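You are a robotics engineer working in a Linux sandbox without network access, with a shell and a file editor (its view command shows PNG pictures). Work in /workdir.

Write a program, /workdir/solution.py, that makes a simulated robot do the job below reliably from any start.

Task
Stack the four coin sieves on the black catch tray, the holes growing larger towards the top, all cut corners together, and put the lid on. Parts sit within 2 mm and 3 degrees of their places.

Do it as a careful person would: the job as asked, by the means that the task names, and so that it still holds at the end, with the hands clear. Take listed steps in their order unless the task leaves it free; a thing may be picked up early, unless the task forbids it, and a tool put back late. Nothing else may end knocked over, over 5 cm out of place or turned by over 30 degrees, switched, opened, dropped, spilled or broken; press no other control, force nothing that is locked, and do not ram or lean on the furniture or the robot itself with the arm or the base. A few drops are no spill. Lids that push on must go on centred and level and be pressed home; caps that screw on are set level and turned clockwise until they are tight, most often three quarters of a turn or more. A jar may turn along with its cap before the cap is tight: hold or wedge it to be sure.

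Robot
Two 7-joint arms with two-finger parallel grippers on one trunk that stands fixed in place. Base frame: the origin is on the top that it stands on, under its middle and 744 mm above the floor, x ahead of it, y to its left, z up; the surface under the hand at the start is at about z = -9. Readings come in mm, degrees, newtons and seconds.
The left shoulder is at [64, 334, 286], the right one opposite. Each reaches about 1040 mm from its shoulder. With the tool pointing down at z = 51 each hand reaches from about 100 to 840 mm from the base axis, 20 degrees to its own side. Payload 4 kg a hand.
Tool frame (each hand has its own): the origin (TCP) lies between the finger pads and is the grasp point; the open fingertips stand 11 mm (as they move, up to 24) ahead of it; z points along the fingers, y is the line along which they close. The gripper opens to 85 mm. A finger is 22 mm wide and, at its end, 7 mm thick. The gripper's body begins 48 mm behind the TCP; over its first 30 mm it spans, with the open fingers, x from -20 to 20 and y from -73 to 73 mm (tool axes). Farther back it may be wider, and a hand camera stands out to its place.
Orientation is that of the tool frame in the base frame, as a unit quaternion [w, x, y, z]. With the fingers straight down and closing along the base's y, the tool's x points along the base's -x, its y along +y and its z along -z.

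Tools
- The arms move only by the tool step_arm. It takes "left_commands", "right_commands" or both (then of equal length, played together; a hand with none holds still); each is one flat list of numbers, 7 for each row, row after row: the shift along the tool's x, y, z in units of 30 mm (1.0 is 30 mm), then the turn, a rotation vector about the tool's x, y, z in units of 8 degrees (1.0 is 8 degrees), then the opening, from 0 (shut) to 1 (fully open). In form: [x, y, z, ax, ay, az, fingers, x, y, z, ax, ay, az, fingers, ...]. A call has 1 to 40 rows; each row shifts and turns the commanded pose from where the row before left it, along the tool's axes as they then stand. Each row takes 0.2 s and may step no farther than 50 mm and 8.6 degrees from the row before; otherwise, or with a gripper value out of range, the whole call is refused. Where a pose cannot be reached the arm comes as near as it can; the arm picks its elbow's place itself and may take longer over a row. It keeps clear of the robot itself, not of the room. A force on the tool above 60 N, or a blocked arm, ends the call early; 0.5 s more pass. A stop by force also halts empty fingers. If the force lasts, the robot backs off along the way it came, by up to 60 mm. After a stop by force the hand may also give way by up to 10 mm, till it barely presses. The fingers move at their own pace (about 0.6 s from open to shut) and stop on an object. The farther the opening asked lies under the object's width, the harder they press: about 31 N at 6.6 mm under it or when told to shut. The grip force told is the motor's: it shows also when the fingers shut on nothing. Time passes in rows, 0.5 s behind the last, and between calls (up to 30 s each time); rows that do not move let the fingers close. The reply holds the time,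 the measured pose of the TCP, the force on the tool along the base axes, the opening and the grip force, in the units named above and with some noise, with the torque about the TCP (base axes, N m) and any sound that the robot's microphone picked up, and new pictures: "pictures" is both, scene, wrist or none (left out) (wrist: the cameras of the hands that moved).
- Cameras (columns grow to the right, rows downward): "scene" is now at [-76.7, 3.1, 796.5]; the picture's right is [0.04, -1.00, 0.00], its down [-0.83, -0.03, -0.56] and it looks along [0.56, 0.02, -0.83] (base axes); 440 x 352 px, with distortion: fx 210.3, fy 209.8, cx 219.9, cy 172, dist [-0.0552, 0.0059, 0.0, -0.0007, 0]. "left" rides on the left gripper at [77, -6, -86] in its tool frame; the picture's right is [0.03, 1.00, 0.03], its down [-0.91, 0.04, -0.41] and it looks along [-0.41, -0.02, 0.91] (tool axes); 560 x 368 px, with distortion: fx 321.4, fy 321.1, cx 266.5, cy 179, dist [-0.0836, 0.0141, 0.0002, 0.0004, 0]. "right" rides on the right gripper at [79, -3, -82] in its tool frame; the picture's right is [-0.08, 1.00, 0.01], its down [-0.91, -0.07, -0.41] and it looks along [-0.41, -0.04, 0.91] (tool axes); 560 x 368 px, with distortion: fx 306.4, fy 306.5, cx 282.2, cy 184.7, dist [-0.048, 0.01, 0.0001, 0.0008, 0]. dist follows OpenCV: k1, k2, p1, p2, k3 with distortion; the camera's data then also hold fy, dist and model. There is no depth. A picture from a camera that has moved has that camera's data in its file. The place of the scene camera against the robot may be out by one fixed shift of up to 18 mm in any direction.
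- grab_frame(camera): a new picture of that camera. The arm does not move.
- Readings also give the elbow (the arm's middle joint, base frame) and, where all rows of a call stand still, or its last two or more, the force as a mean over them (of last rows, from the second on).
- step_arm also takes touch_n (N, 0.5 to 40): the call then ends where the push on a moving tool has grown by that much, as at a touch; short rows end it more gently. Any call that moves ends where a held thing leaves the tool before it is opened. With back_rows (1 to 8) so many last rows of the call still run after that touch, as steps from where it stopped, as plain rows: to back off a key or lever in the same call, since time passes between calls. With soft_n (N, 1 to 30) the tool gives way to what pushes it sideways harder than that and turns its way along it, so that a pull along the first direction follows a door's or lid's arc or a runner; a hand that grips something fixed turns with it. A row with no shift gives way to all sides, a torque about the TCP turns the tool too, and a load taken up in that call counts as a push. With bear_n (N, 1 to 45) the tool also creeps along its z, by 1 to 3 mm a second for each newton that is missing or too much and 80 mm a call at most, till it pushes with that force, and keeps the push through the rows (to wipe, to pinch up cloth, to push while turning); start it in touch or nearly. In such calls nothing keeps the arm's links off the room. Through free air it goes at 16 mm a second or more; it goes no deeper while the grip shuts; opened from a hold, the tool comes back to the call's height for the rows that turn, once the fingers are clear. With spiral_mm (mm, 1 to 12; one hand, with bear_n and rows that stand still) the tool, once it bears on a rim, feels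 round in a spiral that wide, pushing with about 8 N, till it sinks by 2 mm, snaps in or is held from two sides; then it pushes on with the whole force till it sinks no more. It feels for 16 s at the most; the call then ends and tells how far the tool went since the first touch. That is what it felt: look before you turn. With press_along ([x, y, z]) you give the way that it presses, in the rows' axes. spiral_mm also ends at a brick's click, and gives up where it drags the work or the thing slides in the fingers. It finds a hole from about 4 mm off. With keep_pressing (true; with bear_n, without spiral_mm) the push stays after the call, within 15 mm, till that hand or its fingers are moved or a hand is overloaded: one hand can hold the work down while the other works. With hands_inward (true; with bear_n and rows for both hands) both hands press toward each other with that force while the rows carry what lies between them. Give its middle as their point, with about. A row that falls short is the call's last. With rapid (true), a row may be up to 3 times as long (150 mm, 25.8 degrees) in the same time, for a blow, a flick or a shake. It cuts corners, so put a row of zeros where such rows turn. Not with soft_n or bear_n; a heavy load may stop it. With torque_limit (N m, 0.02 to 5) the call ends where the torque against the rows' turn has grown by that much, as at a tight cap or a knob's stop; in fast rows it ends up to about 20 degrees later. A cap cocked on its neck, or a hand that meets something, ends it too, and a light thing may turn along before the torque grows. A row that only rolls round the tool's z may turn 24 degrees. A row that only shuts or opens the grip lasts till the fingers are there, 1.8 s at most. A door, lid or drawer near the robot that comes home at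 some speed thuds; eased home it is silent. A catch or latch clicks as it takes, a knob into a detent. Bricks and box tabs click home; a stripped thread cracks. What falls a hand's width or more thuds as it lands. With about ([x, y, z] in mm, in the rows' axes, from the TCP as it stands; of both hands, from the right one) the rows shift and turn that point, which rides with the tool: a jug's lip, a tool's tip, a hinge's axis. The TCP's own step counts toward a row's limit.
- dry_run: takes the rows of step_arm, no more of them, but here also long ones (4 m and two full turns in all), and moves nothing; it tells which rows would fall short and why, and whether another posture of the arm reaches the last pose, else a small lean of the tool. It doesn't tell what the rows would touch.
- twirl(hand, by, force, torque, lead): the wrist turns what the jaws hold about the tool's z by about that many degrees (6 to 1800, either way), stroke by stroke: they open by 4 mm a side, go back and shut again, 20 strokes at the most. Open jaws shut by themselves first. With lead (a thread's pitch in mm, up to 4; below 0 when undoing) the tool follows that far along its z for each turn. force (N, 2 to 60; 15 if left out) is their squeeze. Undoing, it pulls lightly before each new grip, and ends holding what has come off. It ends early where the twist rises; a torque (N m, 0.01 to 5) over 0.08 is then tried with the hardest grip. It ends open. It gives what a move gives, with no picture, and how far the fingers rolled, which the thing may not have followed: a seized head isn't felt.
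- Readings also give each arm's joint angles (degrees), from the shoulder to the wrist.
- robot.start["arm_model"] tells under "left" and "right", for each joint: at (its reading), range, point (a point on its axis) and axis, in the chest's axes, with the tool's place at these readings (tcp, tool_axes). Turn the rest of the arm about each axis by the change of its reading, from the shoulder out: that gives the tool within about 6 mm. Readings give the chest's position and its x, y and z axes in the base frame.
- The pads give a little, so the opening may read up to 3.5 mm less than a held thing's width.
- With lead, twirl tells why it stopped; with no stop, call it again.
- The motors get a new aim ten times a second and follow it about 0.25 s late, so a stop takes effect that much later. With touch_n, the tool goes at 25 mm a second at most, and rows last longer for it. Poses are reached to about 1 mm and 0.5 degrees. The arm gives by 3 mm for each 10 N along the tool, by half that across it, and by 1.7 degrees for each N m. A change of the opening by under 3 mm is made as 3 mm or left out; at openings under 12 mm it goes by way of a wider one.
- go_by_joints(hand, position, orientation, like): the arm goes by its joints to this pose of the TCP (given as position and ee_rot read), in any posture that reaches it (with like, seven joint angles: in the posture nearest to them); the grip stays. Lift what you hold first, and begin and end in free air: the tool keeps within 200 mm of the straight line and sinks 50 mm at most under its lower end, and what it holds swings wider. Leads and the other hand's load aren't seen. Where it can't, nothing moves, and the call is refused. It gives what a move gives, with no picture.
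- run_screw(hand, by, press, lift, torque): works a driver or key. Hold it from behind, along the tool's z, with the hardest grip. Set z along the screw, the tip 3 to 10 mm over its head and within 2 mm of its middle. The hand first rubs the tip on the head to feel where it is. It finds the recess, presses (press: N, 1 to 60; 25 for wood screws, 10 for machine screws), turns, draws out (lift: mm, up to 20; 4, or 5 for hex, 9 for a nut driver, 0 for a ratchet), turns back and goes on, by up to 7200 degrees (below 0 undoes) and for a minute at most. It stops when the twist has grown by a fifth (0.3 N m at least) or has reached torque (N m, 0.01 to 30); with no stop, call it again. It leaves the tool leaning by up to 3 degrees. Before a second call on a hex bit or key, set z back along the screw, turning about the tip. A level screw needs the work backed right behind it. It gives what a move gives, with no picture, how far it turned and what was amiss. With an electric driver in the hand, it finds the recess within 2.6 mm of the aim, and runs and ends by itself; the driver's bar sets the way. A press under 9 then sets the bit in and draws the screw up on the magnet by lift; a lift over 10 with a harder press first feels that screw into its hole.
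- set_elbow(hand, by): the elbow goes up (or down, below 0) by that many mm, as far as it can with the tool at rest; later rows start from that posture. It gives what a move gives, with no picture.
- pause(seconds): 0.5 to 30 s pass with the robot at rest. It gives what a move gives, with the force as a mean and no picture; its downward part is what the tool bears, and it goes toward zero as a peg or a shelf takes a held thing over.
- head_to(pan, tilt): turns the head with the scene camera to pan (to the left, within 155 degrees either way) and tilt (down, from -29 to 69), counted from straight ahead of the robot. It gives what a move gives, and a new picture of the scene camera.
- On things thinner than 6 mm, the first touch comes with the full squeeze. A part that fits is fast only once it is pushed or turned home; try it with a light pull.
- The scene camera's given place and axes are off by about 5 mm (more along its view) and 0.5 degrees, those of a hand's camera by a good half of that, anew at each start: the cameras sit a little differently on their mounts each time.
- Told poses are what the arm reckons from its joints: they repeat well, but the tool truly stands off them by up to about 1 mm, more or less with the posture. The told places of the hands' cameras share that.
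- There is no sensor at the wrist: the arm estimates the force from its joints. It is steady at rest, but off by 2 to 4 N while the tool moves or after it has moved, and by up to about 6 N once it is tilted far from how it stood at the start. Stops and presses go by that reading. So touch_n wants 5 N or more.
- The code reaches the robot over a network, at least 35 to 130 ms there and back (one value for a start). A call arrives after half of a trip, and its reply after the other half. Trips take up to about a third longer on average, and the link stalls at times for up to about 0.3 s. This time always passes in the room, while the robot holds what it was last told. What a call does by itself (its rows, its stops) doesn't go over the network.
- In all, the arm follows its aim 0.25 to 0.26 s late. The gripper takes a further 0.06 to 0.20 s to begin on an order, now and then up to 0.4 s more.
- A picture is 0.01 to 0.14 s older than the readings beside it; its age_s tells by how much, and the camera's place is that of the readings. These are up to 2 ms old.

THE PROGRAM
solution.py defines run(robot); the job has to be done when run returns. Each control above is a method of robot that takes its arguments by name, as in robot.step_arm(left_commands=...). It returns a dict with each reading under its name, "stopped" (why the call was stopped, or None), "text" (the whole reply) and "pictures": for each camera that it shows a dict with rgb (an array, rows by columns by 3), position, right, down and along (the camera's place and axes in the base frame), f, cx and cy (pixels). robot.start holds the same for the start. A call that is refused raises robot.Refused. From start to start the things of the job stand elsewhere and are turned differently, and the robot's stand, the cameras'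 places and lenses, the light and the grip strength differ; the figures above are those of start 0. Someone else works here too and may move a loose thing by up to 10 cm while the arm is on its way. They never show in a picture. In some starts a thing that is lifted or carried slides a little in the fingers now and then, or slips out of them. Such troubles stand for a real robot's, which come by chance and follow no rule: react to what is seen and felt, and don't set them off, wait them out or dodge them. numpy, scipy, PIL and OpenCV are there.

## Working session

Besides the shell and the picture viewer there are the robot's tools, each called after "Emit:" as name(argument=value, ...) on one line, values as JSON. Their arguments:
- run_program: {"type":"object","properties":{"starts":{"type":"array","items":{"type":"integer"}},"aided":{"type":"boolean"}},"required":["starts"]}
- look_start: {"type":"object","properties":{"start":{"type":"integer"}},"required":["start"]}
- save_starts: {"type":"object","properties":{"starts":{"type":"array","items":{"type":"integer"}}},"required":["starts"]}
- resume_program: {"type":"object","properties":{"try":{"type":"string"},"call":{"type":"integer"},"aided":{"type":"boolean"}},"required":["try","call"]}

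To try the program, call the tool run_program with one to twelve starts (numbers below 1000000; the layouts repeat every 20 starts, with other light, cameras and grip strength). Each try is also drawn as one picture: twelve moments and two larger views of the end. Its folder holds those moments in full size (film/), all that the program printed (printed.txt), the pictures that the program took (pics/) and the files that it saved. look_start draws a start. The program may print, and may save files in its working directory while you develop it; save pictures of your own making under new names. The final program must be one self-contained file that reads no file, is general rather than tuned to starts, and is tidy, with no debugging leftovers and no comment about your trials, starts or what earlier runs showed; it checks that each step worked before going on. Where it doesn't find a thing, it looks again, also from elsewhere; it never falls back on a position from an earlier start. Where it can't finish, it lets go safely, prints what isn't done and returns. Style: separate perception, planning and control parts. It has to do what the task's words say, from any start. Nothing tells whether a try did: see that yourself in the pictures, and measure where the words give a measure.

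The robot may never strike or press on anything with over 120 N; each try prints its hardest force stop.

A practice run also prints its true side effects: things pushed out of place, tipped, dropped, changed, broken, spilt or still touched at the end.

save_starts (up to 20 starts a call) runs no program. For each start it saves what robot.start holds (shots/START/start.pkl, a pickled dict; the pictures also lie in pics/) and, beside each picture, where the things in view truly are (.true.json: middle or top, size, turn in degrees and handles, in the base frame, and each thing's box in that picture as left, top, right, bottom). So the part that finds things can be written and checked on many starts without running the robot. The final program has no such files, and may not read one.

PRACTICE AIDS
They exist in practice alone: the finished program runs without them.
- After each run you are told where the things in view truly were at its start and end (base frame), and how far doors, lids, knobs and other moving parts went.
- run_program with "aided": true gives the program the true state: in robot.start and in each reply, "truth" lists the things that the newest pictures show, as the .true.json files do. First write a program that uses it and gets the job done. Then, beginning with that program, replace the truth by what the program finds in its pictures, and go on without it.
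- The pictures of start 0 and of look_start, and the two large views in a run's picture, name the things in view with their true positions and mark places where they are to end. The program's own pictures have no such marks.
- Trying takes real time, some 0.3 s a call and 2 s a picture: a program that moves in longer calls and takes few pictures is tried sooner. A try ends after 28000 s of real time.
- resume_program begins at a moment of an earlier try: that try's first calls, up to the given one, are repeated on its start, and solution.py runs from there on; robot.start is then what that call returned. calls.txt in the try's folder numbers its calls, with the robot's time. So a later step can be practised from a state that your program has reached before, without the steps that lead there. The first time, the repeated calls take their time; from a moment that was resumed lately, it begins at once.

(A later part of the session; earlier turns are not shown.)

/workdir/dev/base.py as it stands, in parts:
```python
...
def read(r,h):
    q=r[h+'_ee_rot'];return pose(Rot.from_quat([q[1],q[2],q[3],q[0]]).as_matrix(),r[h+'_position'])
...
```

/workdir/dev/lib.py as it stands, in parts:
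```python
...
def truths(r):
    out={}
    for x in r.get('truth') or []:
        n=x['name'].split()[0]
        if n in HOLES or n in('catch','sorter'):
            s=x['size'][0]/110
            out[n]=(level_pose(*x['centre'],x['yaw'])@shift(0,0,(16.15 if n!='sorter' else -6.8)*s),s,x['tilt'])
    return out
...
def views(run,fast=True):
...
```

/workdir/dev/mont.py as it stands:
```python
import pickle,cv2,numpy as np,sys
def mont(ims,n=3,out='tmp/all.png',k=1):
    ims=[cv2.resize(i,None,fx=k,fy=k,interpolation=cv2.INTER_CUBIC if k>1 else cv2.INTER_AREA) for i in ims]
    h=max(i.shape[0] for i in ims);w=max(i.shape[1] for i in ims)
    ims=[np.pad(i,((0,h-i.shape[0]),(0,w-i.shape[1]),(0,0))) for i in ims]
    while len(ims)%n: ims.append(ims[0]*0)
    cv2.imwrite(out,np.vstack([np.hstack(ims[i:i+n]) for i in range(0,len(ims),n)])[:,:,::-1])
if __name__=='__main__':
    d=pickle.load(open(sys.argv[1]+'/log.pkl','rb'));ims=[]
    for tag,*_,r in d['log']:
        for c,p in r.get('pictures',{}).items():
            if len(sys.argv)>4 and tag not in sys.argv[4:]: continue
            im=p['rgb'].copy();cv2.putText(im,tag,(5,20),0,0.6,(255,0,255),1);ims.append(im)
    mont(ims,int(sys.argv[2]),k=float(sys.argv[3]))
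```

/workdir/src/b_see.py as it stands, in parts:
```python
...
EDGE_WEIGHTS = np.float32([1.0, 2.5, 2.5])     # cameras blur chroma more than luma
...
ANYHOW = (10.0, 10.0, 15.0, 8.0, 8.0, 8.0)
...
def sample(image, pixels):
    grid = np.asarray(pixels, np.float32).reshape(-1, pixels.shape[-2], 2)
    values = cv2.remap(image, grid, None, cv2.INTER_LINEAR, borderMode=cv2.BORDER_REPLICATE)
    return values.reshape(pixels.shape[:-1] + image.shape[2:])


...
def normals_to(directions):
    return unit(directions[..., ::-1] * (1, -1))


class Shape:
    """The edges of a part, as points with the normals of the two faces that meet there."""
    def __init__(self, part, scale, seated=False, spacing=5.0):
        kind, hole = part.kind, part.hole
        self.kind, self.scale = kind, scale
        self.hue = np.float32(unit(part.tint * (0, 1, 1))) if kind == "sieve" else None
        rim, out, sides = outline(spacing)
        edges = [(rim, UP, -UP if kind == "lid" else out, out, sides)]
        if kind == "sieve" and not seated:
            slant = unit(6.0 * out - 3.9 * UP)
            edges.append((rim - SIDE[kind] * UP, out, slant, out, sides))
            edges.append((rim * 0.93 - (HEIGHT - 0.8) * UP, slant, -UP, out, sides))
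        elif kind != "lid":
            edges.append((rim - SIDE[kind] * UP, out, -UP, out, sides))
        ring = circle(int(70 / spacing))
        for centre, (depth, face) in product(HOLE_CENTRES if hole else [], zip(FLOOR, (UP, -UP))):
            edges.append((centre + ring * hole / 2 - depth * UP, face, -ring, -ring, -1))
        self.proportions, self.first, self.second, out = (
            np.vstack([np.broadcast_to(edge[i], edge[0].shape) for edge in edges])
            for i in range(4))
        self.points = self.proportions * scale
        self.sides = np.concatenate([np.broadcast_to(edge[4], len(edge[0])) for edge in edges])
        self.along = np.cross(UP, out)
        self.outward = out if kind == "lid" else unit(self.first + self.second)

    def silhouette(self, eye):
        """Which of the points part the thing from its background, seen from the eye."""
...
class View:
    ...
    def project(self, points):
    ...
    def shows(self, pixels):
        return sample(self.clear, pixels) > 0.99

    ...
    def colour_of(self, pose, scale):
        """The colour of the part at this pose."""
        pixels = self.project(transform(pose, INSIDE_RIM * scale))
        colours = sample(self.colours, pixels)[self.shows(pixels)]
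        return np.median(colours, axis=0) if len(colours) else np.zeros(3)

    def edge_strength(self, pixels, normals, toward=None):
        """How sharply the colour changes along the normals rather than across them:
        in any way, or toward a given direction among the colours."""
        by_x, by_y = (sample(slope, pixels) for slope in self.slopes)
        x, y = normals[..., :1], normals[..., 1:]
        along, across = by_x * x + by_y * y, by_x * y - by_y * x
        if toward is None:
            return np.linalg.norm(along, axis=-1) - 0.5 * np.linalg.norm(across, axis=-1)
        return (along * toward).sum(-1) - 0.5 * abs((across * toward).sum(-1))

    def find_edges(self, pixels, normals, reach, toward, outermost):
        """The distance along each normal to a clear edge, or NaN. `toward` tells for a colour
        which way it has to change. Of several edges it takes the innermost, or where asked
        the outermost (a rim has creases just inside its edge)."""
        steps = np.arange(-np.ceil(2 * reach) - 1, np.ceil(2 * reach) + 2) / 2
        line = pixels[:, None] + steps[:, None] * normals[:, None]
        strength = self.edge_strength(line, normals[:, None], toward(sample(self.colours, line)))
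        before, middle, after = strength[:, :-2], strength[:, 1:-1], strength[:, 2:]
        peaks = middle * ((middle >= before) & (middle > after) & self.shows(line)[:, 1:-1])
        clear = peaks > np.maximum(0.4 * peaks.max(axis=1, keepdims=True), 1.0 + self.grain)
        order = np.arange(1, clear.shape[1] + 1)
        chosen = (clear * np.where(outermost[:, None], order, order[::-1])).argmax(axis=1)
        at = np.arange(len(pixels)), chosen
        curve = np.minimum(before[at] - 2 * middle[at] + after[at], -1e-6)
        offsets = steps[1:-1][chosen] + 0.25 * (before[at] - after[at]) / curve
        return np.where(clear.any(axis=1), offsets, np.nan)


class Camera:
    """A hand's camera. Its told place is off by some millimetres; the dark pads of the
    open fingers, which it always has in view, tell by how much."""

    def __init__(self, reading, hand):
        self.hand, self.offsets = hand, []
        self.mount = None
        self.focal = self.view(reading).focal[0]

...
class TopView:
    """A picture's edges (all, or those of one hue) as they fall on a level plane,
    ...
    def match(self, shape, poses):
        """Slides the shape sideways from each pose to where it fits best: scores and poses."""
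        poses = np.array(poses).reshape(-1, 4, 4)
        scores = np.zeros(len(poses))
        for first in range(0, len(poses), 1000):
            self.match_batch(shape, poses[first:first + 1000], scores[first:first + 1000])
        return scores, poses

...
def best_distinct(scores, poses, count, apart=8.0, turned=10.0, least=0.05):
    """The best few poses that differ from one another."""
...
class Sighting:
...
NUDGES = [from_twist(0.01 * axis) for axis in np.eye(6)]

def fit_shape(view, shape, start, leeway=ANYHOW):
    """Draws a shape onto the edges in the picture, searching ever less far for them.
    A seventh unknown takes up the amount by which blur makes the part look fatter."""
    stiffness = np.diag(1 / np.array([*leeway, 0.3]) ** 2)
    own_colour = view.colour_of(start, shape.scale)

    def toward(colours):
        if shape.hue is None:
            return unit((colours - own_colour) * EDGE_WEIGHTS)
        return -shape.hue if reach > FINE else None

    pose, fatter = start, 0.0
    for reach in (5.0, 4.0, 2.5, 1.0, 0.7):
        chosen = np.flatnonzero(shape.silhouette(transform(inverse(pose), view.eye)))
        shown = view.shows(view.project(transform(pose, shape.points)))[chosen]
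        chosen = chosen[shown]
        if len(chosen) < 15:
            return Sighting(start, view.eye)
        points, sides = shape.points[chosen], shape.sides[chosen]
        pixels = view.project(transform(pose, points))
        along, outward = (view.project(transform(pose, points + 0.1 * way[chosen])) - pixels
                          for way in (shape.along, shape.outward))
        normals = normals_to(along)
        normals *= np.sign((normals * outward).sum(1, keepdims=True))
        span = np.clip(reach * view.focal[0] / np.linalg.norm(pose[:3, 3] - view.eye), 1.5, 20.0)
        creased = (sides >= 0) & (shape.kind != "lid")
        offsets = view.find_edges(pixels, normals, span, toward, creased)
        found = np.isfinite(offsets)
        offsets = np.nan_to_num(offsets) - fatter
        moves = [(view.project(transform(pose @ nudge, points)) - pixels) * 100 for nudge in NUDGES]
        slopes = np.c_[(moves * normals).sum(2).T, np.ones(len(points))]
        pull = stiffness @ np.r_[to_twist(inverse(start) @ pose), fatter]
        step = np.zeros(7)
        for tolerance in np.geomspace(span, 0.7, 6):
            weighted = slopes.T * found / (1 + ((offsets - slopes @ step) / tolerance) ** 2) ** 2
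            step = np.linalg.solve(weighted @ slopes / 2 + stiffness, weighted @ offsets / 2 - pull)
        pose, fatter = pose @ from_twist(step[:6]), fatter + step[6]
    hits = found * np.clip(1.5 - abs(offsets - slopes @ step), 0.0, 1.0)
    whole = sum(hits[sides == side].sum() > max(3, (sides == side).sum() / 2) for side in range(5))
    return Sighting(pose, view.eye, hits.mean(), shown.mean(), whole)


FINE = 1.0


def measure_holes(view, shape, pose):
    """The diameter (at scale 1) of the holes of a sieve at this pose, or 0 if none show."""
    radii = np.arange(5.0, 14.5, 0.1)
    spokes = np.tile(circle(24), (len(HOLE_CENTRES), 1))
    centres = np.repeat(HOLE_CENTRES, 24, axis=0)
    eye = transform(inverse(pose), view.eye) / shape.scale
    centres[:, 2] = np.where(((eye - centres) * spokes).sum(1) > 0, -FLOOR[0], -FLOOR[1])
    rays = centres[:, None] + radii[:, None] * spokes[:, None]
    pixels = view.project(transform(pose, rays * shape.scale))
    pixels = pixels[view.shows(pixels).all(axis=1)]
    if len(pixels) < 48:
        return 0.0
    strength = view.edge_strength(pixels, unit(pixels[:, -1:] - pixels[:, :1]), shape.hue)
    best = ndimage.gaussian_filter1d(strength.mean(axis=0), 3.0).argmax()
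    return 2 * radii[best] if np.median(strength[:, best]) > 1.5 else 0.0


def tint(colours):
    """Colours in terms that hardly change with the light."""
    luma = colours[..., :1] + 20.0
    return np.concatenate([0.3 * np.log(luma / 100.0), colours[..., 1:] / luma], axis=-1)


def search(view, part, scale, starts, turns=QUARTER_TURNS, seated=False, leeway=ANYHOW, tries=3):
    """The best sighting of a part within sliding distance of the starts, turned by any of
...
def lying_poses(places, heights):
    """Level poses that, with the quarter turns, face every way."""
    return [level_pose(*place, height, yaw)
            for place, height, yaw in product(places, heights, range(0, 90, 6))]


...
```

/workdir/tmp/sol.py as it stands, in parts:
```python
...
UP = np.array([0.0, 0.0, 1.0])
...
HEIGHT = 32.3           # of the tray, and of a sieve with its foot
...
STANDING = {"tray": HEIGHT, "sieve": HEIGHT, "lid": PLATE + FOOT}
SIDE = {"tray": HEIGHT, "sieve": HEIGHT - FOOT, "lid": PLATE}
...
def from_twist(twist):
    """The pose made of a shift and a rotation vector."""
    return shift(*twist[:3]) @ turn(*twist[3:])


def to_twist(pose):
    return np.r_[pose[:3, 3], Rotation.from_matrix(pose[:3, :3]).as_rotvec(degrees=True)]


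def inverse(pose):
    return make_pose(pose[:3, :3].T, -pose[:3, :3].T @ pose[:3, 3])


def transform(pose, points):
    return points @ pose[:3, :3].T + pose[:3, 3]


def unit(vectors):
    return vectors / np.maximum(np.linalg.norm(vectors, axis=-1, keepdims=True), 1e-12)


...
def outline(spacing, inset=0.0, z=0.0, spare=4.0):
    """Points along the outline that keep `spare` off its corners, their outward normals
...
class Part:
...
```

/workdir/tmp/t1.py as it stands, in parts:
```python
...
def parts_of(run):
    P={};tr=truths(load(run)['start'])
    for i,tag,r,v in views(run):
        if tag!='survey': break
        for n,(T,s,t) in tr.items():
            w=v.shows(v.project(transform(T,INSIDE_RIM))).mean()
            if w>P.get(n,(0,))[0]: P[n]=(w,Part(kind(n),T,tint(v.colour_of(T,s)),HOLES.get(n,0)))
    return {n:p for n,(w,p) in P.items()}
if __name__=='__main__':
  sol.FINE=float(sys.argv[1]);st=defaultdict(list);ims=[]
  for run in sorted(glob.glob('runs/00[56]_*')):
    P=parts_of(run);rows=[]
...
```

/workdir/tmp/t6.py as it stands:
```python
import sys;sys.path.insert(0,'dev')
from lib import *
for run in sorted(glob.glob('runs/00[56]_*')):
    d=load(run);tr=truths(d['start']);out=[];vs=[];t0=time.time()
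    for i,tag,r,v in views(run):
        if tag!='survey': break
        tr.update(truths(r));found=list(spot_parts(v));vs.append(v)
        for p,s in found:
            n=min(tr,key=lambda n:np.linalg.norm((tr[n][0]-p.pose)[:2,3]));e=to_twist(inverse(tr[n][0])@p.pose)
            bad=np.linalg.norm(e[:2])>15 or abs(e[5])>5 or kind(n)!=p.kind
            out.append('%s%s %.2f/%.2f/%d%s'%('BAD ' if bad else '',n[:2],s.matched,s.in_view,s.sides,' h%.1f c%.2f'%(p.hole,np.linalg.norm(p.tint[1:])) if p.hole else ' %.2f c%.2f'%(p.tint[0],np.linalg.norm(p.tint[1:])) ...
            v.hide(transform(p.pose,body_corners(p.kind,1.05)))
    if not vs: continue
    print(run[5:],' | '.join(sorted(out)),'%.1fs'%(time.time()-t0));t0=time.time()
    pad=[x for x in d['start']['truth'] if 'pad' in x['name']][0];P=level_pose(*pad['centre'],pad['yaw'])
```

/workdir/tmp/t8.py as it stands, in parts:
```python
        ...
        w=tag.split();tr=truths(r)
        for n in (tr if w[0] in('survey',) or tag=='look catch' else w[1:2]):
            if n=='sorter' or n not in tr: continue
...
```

View /workdir/tmp/all1.png

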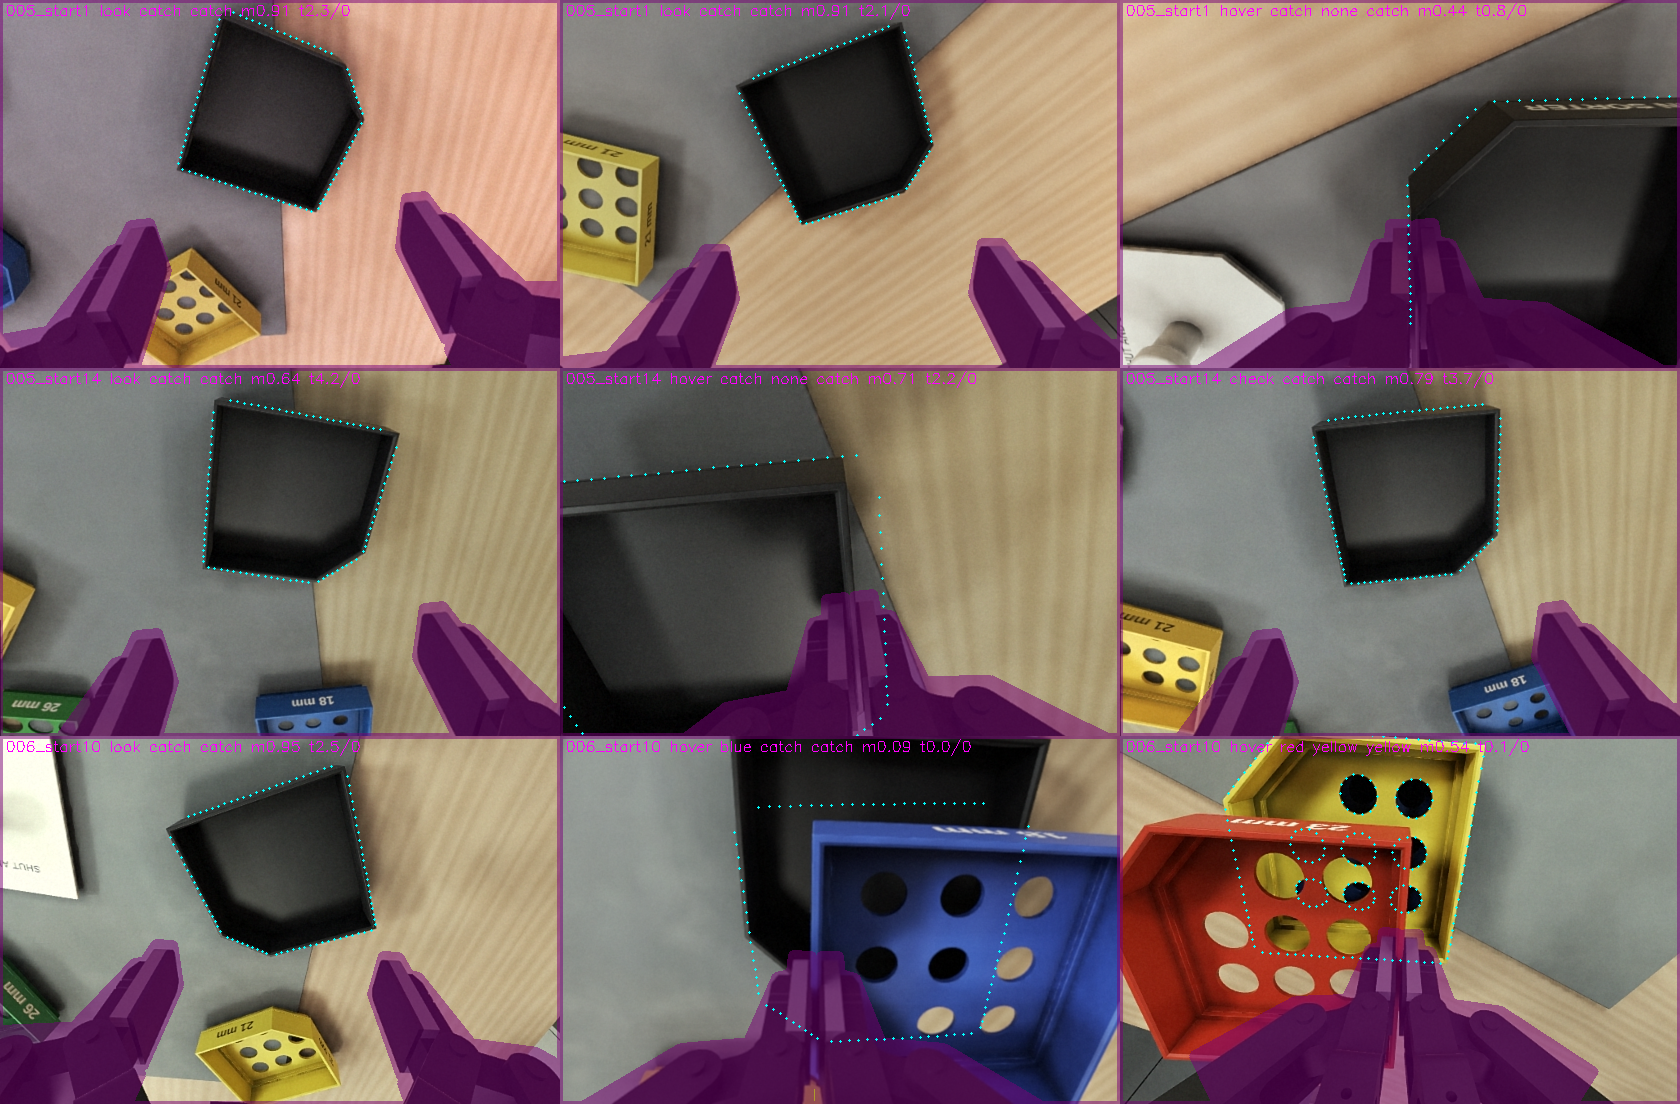

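```bash
cd /workdir && ls runs/002_start0/pics runs/003_start0/pics | head -60; python3 dev/mont.py runs/003_start0 4 0.7
```

```text
runs/002_start0/pics:
000_left.json
000_left.png
000_right.json
000_right.png
000_scene.json
000_scene.png
003_right.json
003_right.png
004_right.json
004_right.png
005_right.json
005_right.png
007_right.json
007_right.png
008_right.json
008_right.png
010_right.json
010_right.png
011_right.json
011_right.png
012_right.json
012_right.png
013_right.json
013_right.png
015_right.json
015_right.png
016_right.json
016_right.png
017_right.json
017_right.png
019_right.json
019_right.png
020_right.json
020_right.png
022_right.json
022_right.png

runs/003_start0/pics:
000_left.json
000_left.png
000_right.json
000_right.png
000_scene.json
000_scene.png
002_right.json
002_right.png
009_right.json
009_right.png
011_right.json
011_right.png
012_right.json
012_right.png
013_right.json
013_right.png
013_scene.json
013_scene.png
015_right.json
015_right.png
023_right.json
```

View /workdir/tmp/all.png

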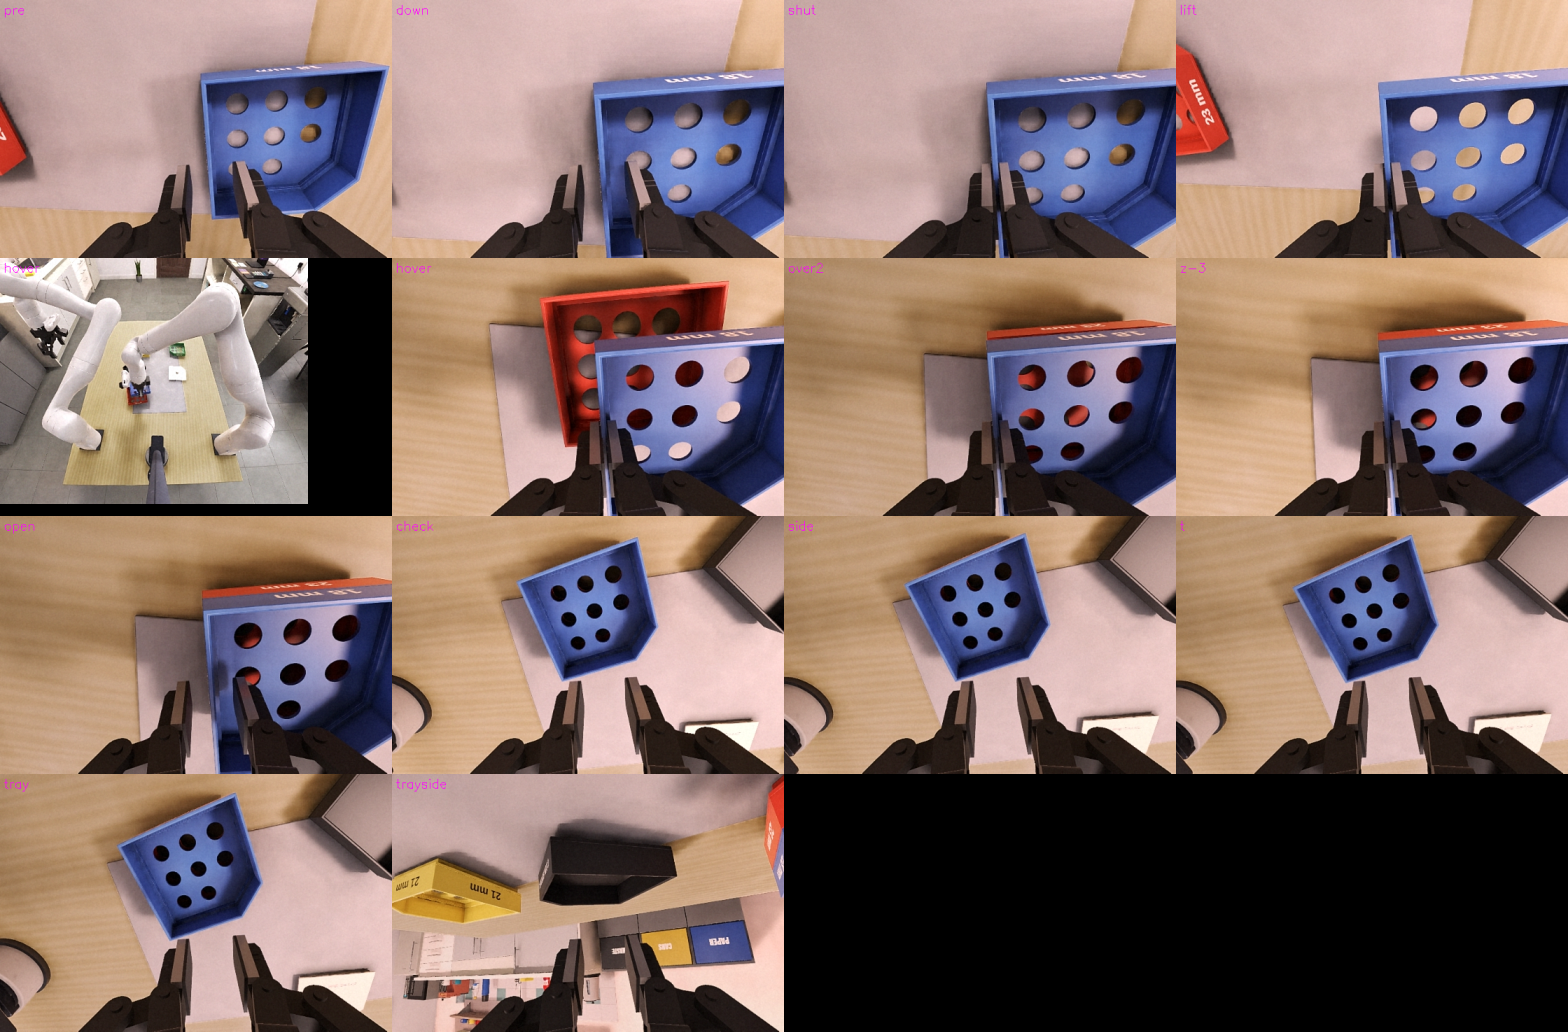

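```bash
cd /workdir && python3 - <<'EOF'
p='/workdir/src/b_see.py';s=open(p).read()
def rep(a,b):
    global s
    assert s.count(a)==1,(s.count(a),a);s=s.replace(a,b)
rep('''        if kind == "sieve" and not seated:
''','''        lower = rim - SIDE[kind] * UP - INSET * out
        if kind == "sieve" and not seated:
''')
s=s.replace("edges.append((rim - SIDE[kind] * UP,","edges.append((lower,")
rep('''        self.along = np.cross(UP, out)
''','''        # A wall seen at a grazing angle mirrors the ground, which blurs its lower edge.
        self.trust = np.where((self.sides >= 0) & (self.points[:, 2] < 0), TRUST, 1.0)
        self.along = np.cross(UP, out)
''')
rep('''        found = np.isfinite(offsets)
''','''        trust = shape.trust[chosen]
        found = np.isfinite(offsets) * trust
''')
rep('''    whole = sum(hits[sides == side].sum() > max(3, (sides == side).sum() / 2) for side in range(5))
    return Sighting(pose, view.eye, hits.mean(), shown.mean(), whole)''','''    whole = sum((hits[sides == side] > 0).sum() > max(3, (sides == side).sum() / 2)
                for side in range(5))
    return Sighting(pose, view.eye, hits.sum() / trust.sum(), shown.mean(), whole)''')
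rep("FINE = 1.0\n","FINE = 1.0\nINSET=0.8\nTRUST=0.3\n")
open(p,'w').write(s)
EOF
sed -i 's/sol.FINE=float(sys.argv\[1\])/sol.INSET=float(sys.argv[1])/' tmp/t1.py
for a in "0.5 1.0" "1.5 0.0"; do set -- $a; python3 tmp/t1.py $1 > tmp/oa & sleep 1; python3 tmp/t1.py $2 > tmp/ob; wait; echo $1; grep -E "look0  (catch|yel)|hover0 (bl|gr|ye)|check0 (catch|yel)" tmp/oa; echo $2;  grep -E "look0  (catch|yel)|hover0 (bl|gr|ye)|check0 (catch|yel)" tmp/ob; done
cat > tmp/t7.py <<'EOF'
import sys;sys.path.insert(0,'dev')
from lib import *
for run,n in(('006_start2','green'),('006_start5','green'),('006_start7','green')):
    for i,tag,r,view in views('runs/'+run):
        if tag!='survey': break
        tr=truths(r)
        if n not in tr: continue
        T=tr[n][0]
        top = TopView(view, HEIGHT / 2)
        matches = [top.match(Shape(Part(kind), 1.0, spacing=12.0),lying_poses(top.places, STANDING[kind] + np.array([-10, 10]))) for kind in ("tray", "lid")]
        scores, poses = map(np.concatenate, zip(*matches))
        for pose in best_distinct(scores, poses, 8, apart=80.0, turned=120.0, least=0.15):
            if np.linalg.norm((pose-T)[:2,3])>90: continue
            shade = tint(view.colour_of(pose, 1.0));part=Part('sieve',pose,shade,20.5)
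            s = search(view, part, 1.0, lying_poses([pose[:2, 3]], 32+np.arange(-24, 36, 12)))
            print(run,i,to_twist(inverse(T)@pose),shade,to_twist(inverse(T)@s.pose),s.matched,s.sides,measure_holes(view,Shape(part,1),s.pose))
EOF
python3 tmp/t7.py
```

```text
0.5
check0 catch   4 min [0.83 1.   4.  ] m 0.94 tilt 0.71/3.01 yaw 0.6 z -0.66+-0.83 xy 0.6/0.8
check0 yellow  9 min [1. 1. 5.] m 1.00 tilt 0.46/0.77 yaw 0.7 z -0.33+-0.38 xy 1.1/2.2
hover0 blue   10 min [0.64 0.59 1.  ] m 0.83 tilt 0.68/1.50 yaw 0.4 z -0.18+-0.45 xy 0.6/1.6
hover0 green   5 min [0.61 0.61 2.  ] m 0.80 tilt 0.65/1.14 yaw 0.4 z +0.07+-0.54 xy 0.7/1.3
hover0 yellow  9 min [0.66 0.63 1.  ] m 0.89 tilt 0.67/0.93 yaw 0.6 z -0.69+-0.76 xy 0.9/1.1
look0  catch  24 min [0.7  0.92 3.  ] m 0.92 tilt 1.43/6.71 yaw 0.9 z -0.64+-1.72 xy 1.1/2.8
look0  yellow  9 min [1. 1. 5.] m 1.00 tilt 0.31/0.51 yaw 0.5 z +0.37+-0.37 xy 1.1/2.1
1.0
check0 catch   4 min [0.8 1.  4. ] m 0.94 tilt 0.76/1.81 yaw 0.4 z -0.46+-0.84 xy 0.6/1.1
check0 yellow  9 min [0.97 1.   4.  ] m 0.98 tilt 0.46/0.76 yaw 0.7 z -0.34+-0.39 xy 1.1/2.2
hover0 blue   10 min [0.63 0.59 0.  ] m 0.79 tilt 0.73/1.53 yaw 0.5 z -0.24+-0.42 xy 0.8/1.6
hover0 green   5 min [0.62 0.61 1.  ] m 0.76 tilt 1.03/1.40 yaw 0.4 z -0.16+-0.66 xy 0.3/0.8
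hover0 yellow  9 min [0.6  0.63 1.  ] m 0.87 tilt 0.72/0.99 yaw 0.7 z -0.62+-0.62 xy 0.9/1.1
look0  catch  24 min [0.7  0.92 3.  ] m 0.92 tilt 1.08/6.71 yaw 0.9 z -0.37+-1.41 xy 1.1/2.4
look0  yellow  9 min [0.97 1.   5.  ] m 1.00 tilt 0.33/0.53 yaw 0.5 z +0.35+-0.41 xy 1.0/2.0
1.5
check0 catch   4 min [0.78 1.   5.  ] m 0.93 tilt 0.60/0.72 yaw 0.3 z -0.34+-0.84 xy 0.6/2.0
check0 yellow  9 min [0.96 1.   4.  ] m 0.96 tilt 0.49/0.87 yaw 0.7 z -0.33+-0.40 xy 1.1/2.3
hover0 blue   10 min [0.64 0.59 0.  ] m 0.78 tilt 0.75/1.36 yaw 0.5 z -0.32+-0.40 xy 0.7/1.3
hover0 green   5 min [0.63 0.61 0.  ] m 0.73 tilt 1.02/1.29 yaw 0.3 z -0.28+-0.61 xy 0.7/1.3
hover0 yellow  9 min [0.61 0.61 0.  ] m 0.84 tilt 0.67/0.90 yaw 0.7 z -0.73+-0.65 xy 0.9/1.2
look0  catch  24 min [0.7  0.92 3.  ] m 0.91 tilt 0.75/6.71 yaw 0.9 z -0.32+-1.49 xy 1.2/2.6
look0  yellow  9 min [0.96 1.   3.  ] m 1.00 tilt 0.38/0.54 yaw 0.5 z +0.38+-0.37 xy 1.0/1.9
0.0
check0 catch   4 min [0.81 1.   4.  ] m 0.92 tilt 0.66/3.34 yaw 0.6 z -0.64+-0.89 xy 0.5/0.9
check0 yellow  9 min [0.99 1.   5.  ] m 1.00 tilt 0.55/1.00 yaw 0.7 z -0.29+-0.41 xy 1.0/2.4
hover0 blue   10 min [0.69 0.61 2.  ] m 0.82 tilt 0.84/1.34 yaw 0.5 z -0.33+-0.44 xy 0.9/1.6
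hover0 green   5 min [0.68 0.61 2.  ] m 0.72 tilt 0.93/1.25 yaw 0.4 z -0.04+-0.49 xy 0.7/1.3
hover0 yellow  9 min [0.68 0.63 1.  ] m 0.83 tilt 0.71/1.52 yaw 0.7 z -0.75+-0.65 xy 0.9/1.4
look0  catch  24 min [0.7  0.92 3.  ] m 0.91 tilt 0.91/6.71 yaw 0.9 z -0.57+-1.66 xy 1.1/3.3
look0  yellow  9 min [1. 1. 5.] m 1.00 tilt 0.41/0.55 yaw 0.5 z +0.44+-0.42 xy 1.0/1.9
006_start2 3 [-2.12 -6.9  -4.29  0.    0.   -1.  ] [ 0.08 -0.11 -0.12] [-2.83  7.14 18.39 -0.76  0.12  0.17] 0.6791260098106918 3 23.199999999999953
006_start2 4 [-1.27  0.25 -4.29  0.    0.   -1.  ] [-0.01 -0.17 -0.16] [ 4.49 -3.04 19.8   0.35 -0.09  0.19] 0.8295017341132356 5 23.399999999999952
006_start5 2 [ -2.32   1.37  -8.29  -0.    -0.   -93.  ] [ 0.02 -0.17 -0.07] [-9.04 -3.45 19.2  -1.45 -0.49 -0.56] 0.6500168401433289 3 23.399999999999952
006_start7 4 [  0.07   1.94  -9.1    0.     0.   -89.  ] [ 0.03 -0.17 -0.1 ] [ 1.87  1.34  1.75 -2.45  0.76  0.23] 0.8049450147600692 4 23.59999999999995
```

```bash
cd /workdir && python3 - <<'EOF'
p='/workdir/src/b_see.py';s=open(p).read()
def rep(a,b):
    global s
    assert s.count(a)==1,(s.count(a),a);s=s.replace(a,b)
rep("- INSET * out","- (1.5 if kind == \"tray\" else 0.4) * out")
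rep("< 0), TRUST, 1.0)","< 0), 0.3, 1.0)")
rep("FINE = 1.0\nINSET=0.8\nTRUST=0.3\n\n\n","")
a=s.index('    def edge_strength');b=s.index('class Camera')
s=s[:a]+'''    def edge_strength(self, pixels, normals, toward):
        """How sharply the colour changes in a given way along the normals, not across them."""
        by_x, by_y = ((sample(slope, pixels) * toward).sum(-1) for slope in self.slopes)
        x, y = normals[..., 0], normals[..., 1]
        return by_x * x + by_y * y - 0.5 * abs(by_x * y - by_y * x)

    def find_edges(self, pixels, normals, reach, hue, colour, outermost):
        """The distance along each normal to where the hue fades or, with no hue, to where the
        colour ends; NaN if nowhere. Of several edges it takes the innermost, or where asked
        the outermost."""
        steps = np.arange(-np.ceil(2 * reach) - 1, np.ceil(2 * reach) + 2) / 2
        line = pixels[:, None] + steps[:, None] * normals[:, None]
        toward = unit((sample(self.colours, line) - colour) * EDGE_WEIGHTS) if hue is None else -hue
        strength = self.edge_strength(line, normals[:, None], toward)
'''+s[s.index("        before, middle, after = "):]
a=s.index('def fit_shape');b=s.index('def measure_holes')
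s=s[:a]+'''def fit_shape(view, shape, start, leeway=ANYHOW):
    """Draws a shape onto the edges in the picture, searching ever less far for them.
    A seventh unknown takes up the amount by which blur makes the part look fatter."""
    stiffness = np.diag(1 / np.array([*leeway, 0.3]) ** 2)
    colour = np.zeros(3) if shape.kind == "tray" else view.colour_of(start, shape.scale)
    pixels_per_mm = view.focal[0] / max(np.linalg.norm(start[:3, 3] - view.eye), 80.0)
    tolerance = max(1.0, 0.6 * pixels_per_mm)
    pose, fatter = start, 0.0
    for reach in np.maximum(np.array([5.0, 4.0, 2.5, 1.0, 0.7]) * pixels_per_mm, 1.5 * tolerance):
        chosen = np.flatnonzero(shape.silhouette(transform(inverse(pose), view.eye)))
        shown = view.shows(view.project(transform(pose, shape.points)))[chosen]
        chosen = chosen[shown]
        if len(chosen) < 15:
            return Sighting(start, view.eye)
        points, sides, trust = shape.points[chosen], shape.sides[chosen], shape.trust[chosen]
        pixels = view.project(transform(pose, points))
        along, outward = (view.project(transform(pose, points + 0.1 * way[chosen])) - pixels
                          for way in (shape.along, shape.outward))
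        normals = normals_to(along)
        normals *= np.sign((normals * outward).sum(1, keepdims=True))
        creased = (sides >= 0) & (shape.kind != "lid")      # a rim has creases inside its edge
        offsets = view.find_edges(pixels, normals, reach, shape.hue, colour, creased)
        found = np.isfinite(offsets)
        offsets = np.nan_to_num(offsets) - fatter
        moves = [(view.project(transform(pose @ nudge, points)) - pixels) * 100 for nudge in NUDGES]
        slopes = np.c_[(moves * normals).sum(2).T, np.ones(len(points))]
        pull = stiffness @ np.r_[to_twist(inverse(start) @ pose), fatter]
        step = np.zeros(7)
        for spread in np.geomspace(reach, 0.7 * tolerance, 6):
            weights = trust * found / (1 + ((offsets - slopes @ step) / spread) ** 2) ** 2 / 2
            step = np.linalg.solve(slopes.T * weights @ slopes + stiffness,
                                   slopes.T * weights @ offsets - pull)
        pose, fatter = pose @ from_twist(step[:6]), fatter + step[6]
    hits = found * np.clip(1.5 - abs(offsets - slopes @ step) / tolerance, 0.0, 1.0)
    whole = sum(hits[sides == side].sum() > max(3, (sides == side).sum() / 2) for side in range(5))
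    return Sighting(pose, view.eye, np.average(hits, weights=trust), shown.mean(), whole)


'''+s[b:]
open(p,'w').write(s)
EOF
python3 tmp/t6.py > tmp/o6 & sleep 1; python3 tmp/t1.py 1; wait; cat tmp/o6 | tr '|' '\n' | grep -E "gr|BAD|start"| cut -c1-40 | paste -sd' ' | sed 's/00[56]_/\n/g'
```

```text
check0 blue   11 min [0.99 1.   5.  ] m 0.99 tilt 0.21/0.51 yaw 0.6 z -0.70+-0.62 xy 0.9/2.0
check0 catch   4 min [0.78 1.   4.  ] m 0.93 tilt 0.60/0.71 yaw 0.4 z -0.22+-0.77 xy 0.7/2.0
check0 green   6 min [0.98 1.   4.  ] m 1.00 tilt 0.34/0.58 yaw 0.3 z -0.41+-0.56 xy 0.5/1.4
check0 red     7 min [0.97 1.   4.  ] m 0.98 tilt 0.49/0.65 yaw 0.4 z -0.01+-0.27 xy 0.8/1.4
check0 sorter  6 min [0.97 1.   5.  ] m 1.00 tilt 0.32/0.77 yaw 0.5 z -0.84+-0.68 xy 0.9/2.6
check0 yellow  9 min [0.88 1.   4.  ] m 1.00 tilt 0.52/1.10 yaw 0.7 z -0.64+-0.51 xy 1.1/2.4
hover0 blue   10 min [0.84 0.61 2.  ] m 0.91 tilt 0.48/0.81 yaw 0.6 z -0.19+-0.48 xy 0.8/1.7
hover0 catch   3 min [0.65 0.26 1.  ] m 0.66 tilt 0.39/3.32 yaw 1.1 z +0.51+-0.72 xy 2.8/5.8
hover0 green   5 min [0.83 0.61 2.  ] m 0.92 tilt 0.50/0.86 yaw 0.4 z -0.17+-0.53 xy 0.7/1.0
hover0 red     6 min [0.82 0.56 2.  ] m 0.92 tilt 0.53/0.88 yaw 0.3 z -0.23+-0.20 xy 0.5/0.8
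hover0 sorter  4 min [0.99 0.71 3.  ] m 1.00 tilt 0.47/0.63 yaw 0.4 z -1.01+-0.97 xy 0.8/1.9
hover0 yellow  9 min [0.89 0.63 2.  ] m 0.96 tilt 0.59/0.99 yaw 0.6 z -0.81+-0.65 xy 0.8/1.2
hover1 blue   10 min [0. 0. 0.] m 0.99 tilt 0.08/0.28 yaw 3.0 z -0.21+-0.53 xy 0.7/1.6
hover1 catch  13 min [0.21 0.28 0.  ] m 0.97 tilt 0.03/0.10 yaw 5.5 z +0.20+-0.34 xy 1.1/32.9
hover1 green   6 min [0.3  0.24 1.  ] m 0.98 tilt 0.05/0.10 yaw 0.3 z -0.03+-0.68 xy 0.6/2.4
hover1 red     7 min [0. 0. 0.] m 0.99 tilt 0.09/0.21 yaw 3.0 z +0.48+-0.36 xy 0.5/1.1
hover1 yellow  8 min [0. 0. 0.] m 0.99 tilt 0.05/0.16 yaw 3.0 z +0.20+-0.43 xy 0.6/25.1
look0  blue   12 min [0.98 1.   4.  ] m 1.00 tilt 0.31/0.69 yaw 0.7 z +0.29+-0.40 xy 0.7/2.0
look0  catch  24 min [0.71 0.92 3.  ] m 0.91 tilt 0.74/6.70 yaw 0.9 z -0.28+-1.52 xy 1.2/2.6
look0  green   7 min [0.96 1.   5.  ] m 1.00 tilt 0.27/0.58 yaw 0.5 z +0.18+-0.39 xy 0.7/1.9
look0  red     7 min [0.98 0.97 5.  ] m 1.00 tilt 0.26/0.34 yaw 0.7 z +0.45+-0.28 xy 0.8/1.2
look0  sorter  5 min [1.   0.99 5.  ] m 1.00 tilt 0.34/0.42 yaw 0.6 z -0.52+-0.41 xy 0.7/2.5
look0  yellow  9 min [0.97 1.   5.  ] m 1.00 tilt 0.53/0.87 yaw 0.5 z +0.25+-0.41 xy 1.1/2.0
pre0   blue   13 min [0.95 0.45 2.  ] m 0.99 tilt 0.24/0.95 yaw 0.7 z +0.33+-0.31 xy 0.5/1.6
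pre0   catch   2 min [0.92 0.75 5.  ] m 0.94 tilt 0.44/0.45 yaw 0.5 z +1.03+-0.17 xy 1.5/2.0
pre0   green   7 min [0.97 0.8  4.  ] m 0.97 tilt 0.34/0.68 yaw 0.5 z +0.29+-0.35 xy 0.7/0.9
pre0   red     7 min [0.96 0.76 4.  ] m 0.99 tilt 0.31/0.64 yaw 0.7 z +0.50+-0.43 xy 0.7/1.1
pre0   sorter  5 min [1.  0.8 4. ] m 1.00 tilt 0.38/0.58 yaw 0.6 z -0.79+-0.62 xy 0.7/2.1
pre0   yellow  9 min [0.97 0.81 4.  ] m 0.98 tilt 0.25/1.10 yaw 0.6 z +0.26+-0.31 xy 0.7/1.1
26

start1 bl 1.00/0.50/4 h16.8 c0.35   gr 1.00/1.00/5 h23.6 c0.20  
start14 bl 0.99/0.93/5 h16.8 c0.42   gr 1.00/0.72/5 h23.6 c0.26  
start10 bl 0.97/1.00/4 h16.4 c0.32   gr 0.98/1.00/5 h24.0 c0.25  
start11 bl 1.00/1.00/5 h16.6 c0.41   gr 0.99/0.67/5 h23.4 c0.23  
start12 BAD re 0.97/0.84/5 h21.2 c0.  gr 0.97/1.00/4 h23.8 c0.16  
start2 bl 0.98/1.00/4 h16.4 c0.35   gr 0.98/1.00/4 h23.4 c0.22   gr 1.00/0.88/4 h23.2 c0.16  
start3 bl 0.96/1.00/4 h16.8 c0.47   gr 0.97/1.00/4 h23.8 c0.30  
start4 bl 1.00/1.00/5 h16.2 c0.36   gr 0.98/1.00/5 h23.0 c0.21  
start5 bl 0.99/0.95/5 h16.6 c0.36   gr 0.96/0.98/4 h23.6 c0.17  
start6 bl 1.00/1.00/5 h16.2 c0.44   gr 1.00/0.85/5 h23.4 c0.17   gr 1.00/0.87/4 h23.4 c0.17  
start7 bl 0.96/1.00/4 h16.4 c0.40   gr 0.99/1.00/5 h23.4 c0.21  
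start8 bl 0.99/1.00/5 h16.8 c0.37   gr 0.95/0.92/4 h23.6 c0.20  
start9 bl 0.98/0.99/4 h16.8 c0.50   gr 1.00/1.00/5 h23.8 c0.28 
```

View /workdir/tmp/all1.png

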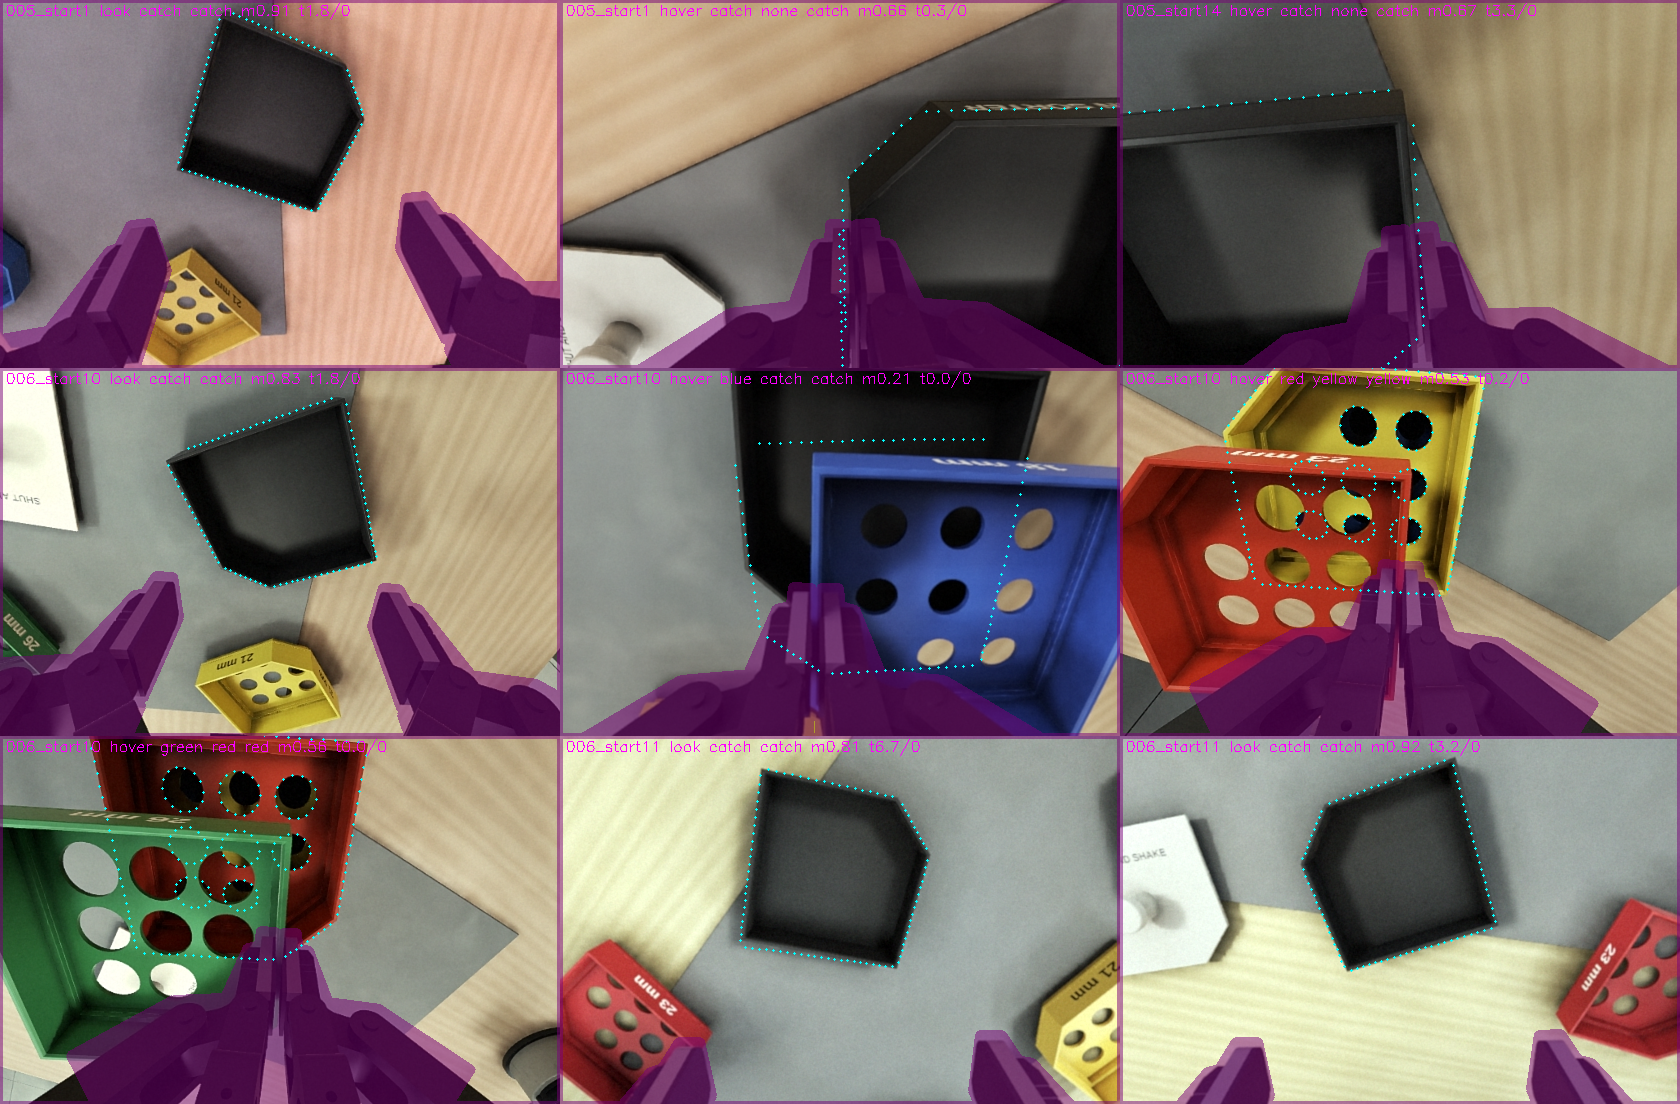

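```bash
cd /workdir && cat > tmp/t9.py <<'EOF'
import sys;sys.path.insert(0,'dev')
from lib import *
from t1 import parts_of
ims=[]
for run in sorted(glob.glob('runs/00[56]_*')):
    P=parts_of(run)
    for i,tag,r,v in views(run):
        if tag!='look catch': continue
        T,s,tilt=truths(r)['catch']
        if tilt: continue
        f=fit_shape(v,Shape(P['catch'],s),T,(2,2,.5,.2,.2,1));rim,out,sides=outline(5,spare=10);im=np.full((260,280,3),255,np.uint8)
        ts=np.arange(-7,7,.1);cv2.line(im,(140,0),(140,260),(200,200,200));e=transform(inverse(f.pose),v.eye)
        for y in range(0,200,50): cv2.line(im,(0,int(259-y*1.3)),(280,int(259-y*1.3)),(220,220,220))
        for k in range(5):
            p=rim[sides==k]*s;o=out[sides==k][0];m=len(p)//2
            y=sample(v.colours,v.project(transform(f.pose,p[m-1:m+2,None]+ts[:,None]*o)))[...,0].mean(0)
            cv2.polylines(im,[np.int32(np.c_[ts*20+140,259-y*1.3])],False,(255,0,0) if (e-p[0])@o>0 else (0,0,0),1)
        cv2.putText(im,run[9:]+' %.0f'%v.colour_of(f.pose,s)[0],(5,15),0,.5,(0,0,255));im[:,0]=0;ims.append(im)
mont(ims,6)
EOF
python3 tmp/t9.py
```

```text
(no output)
```

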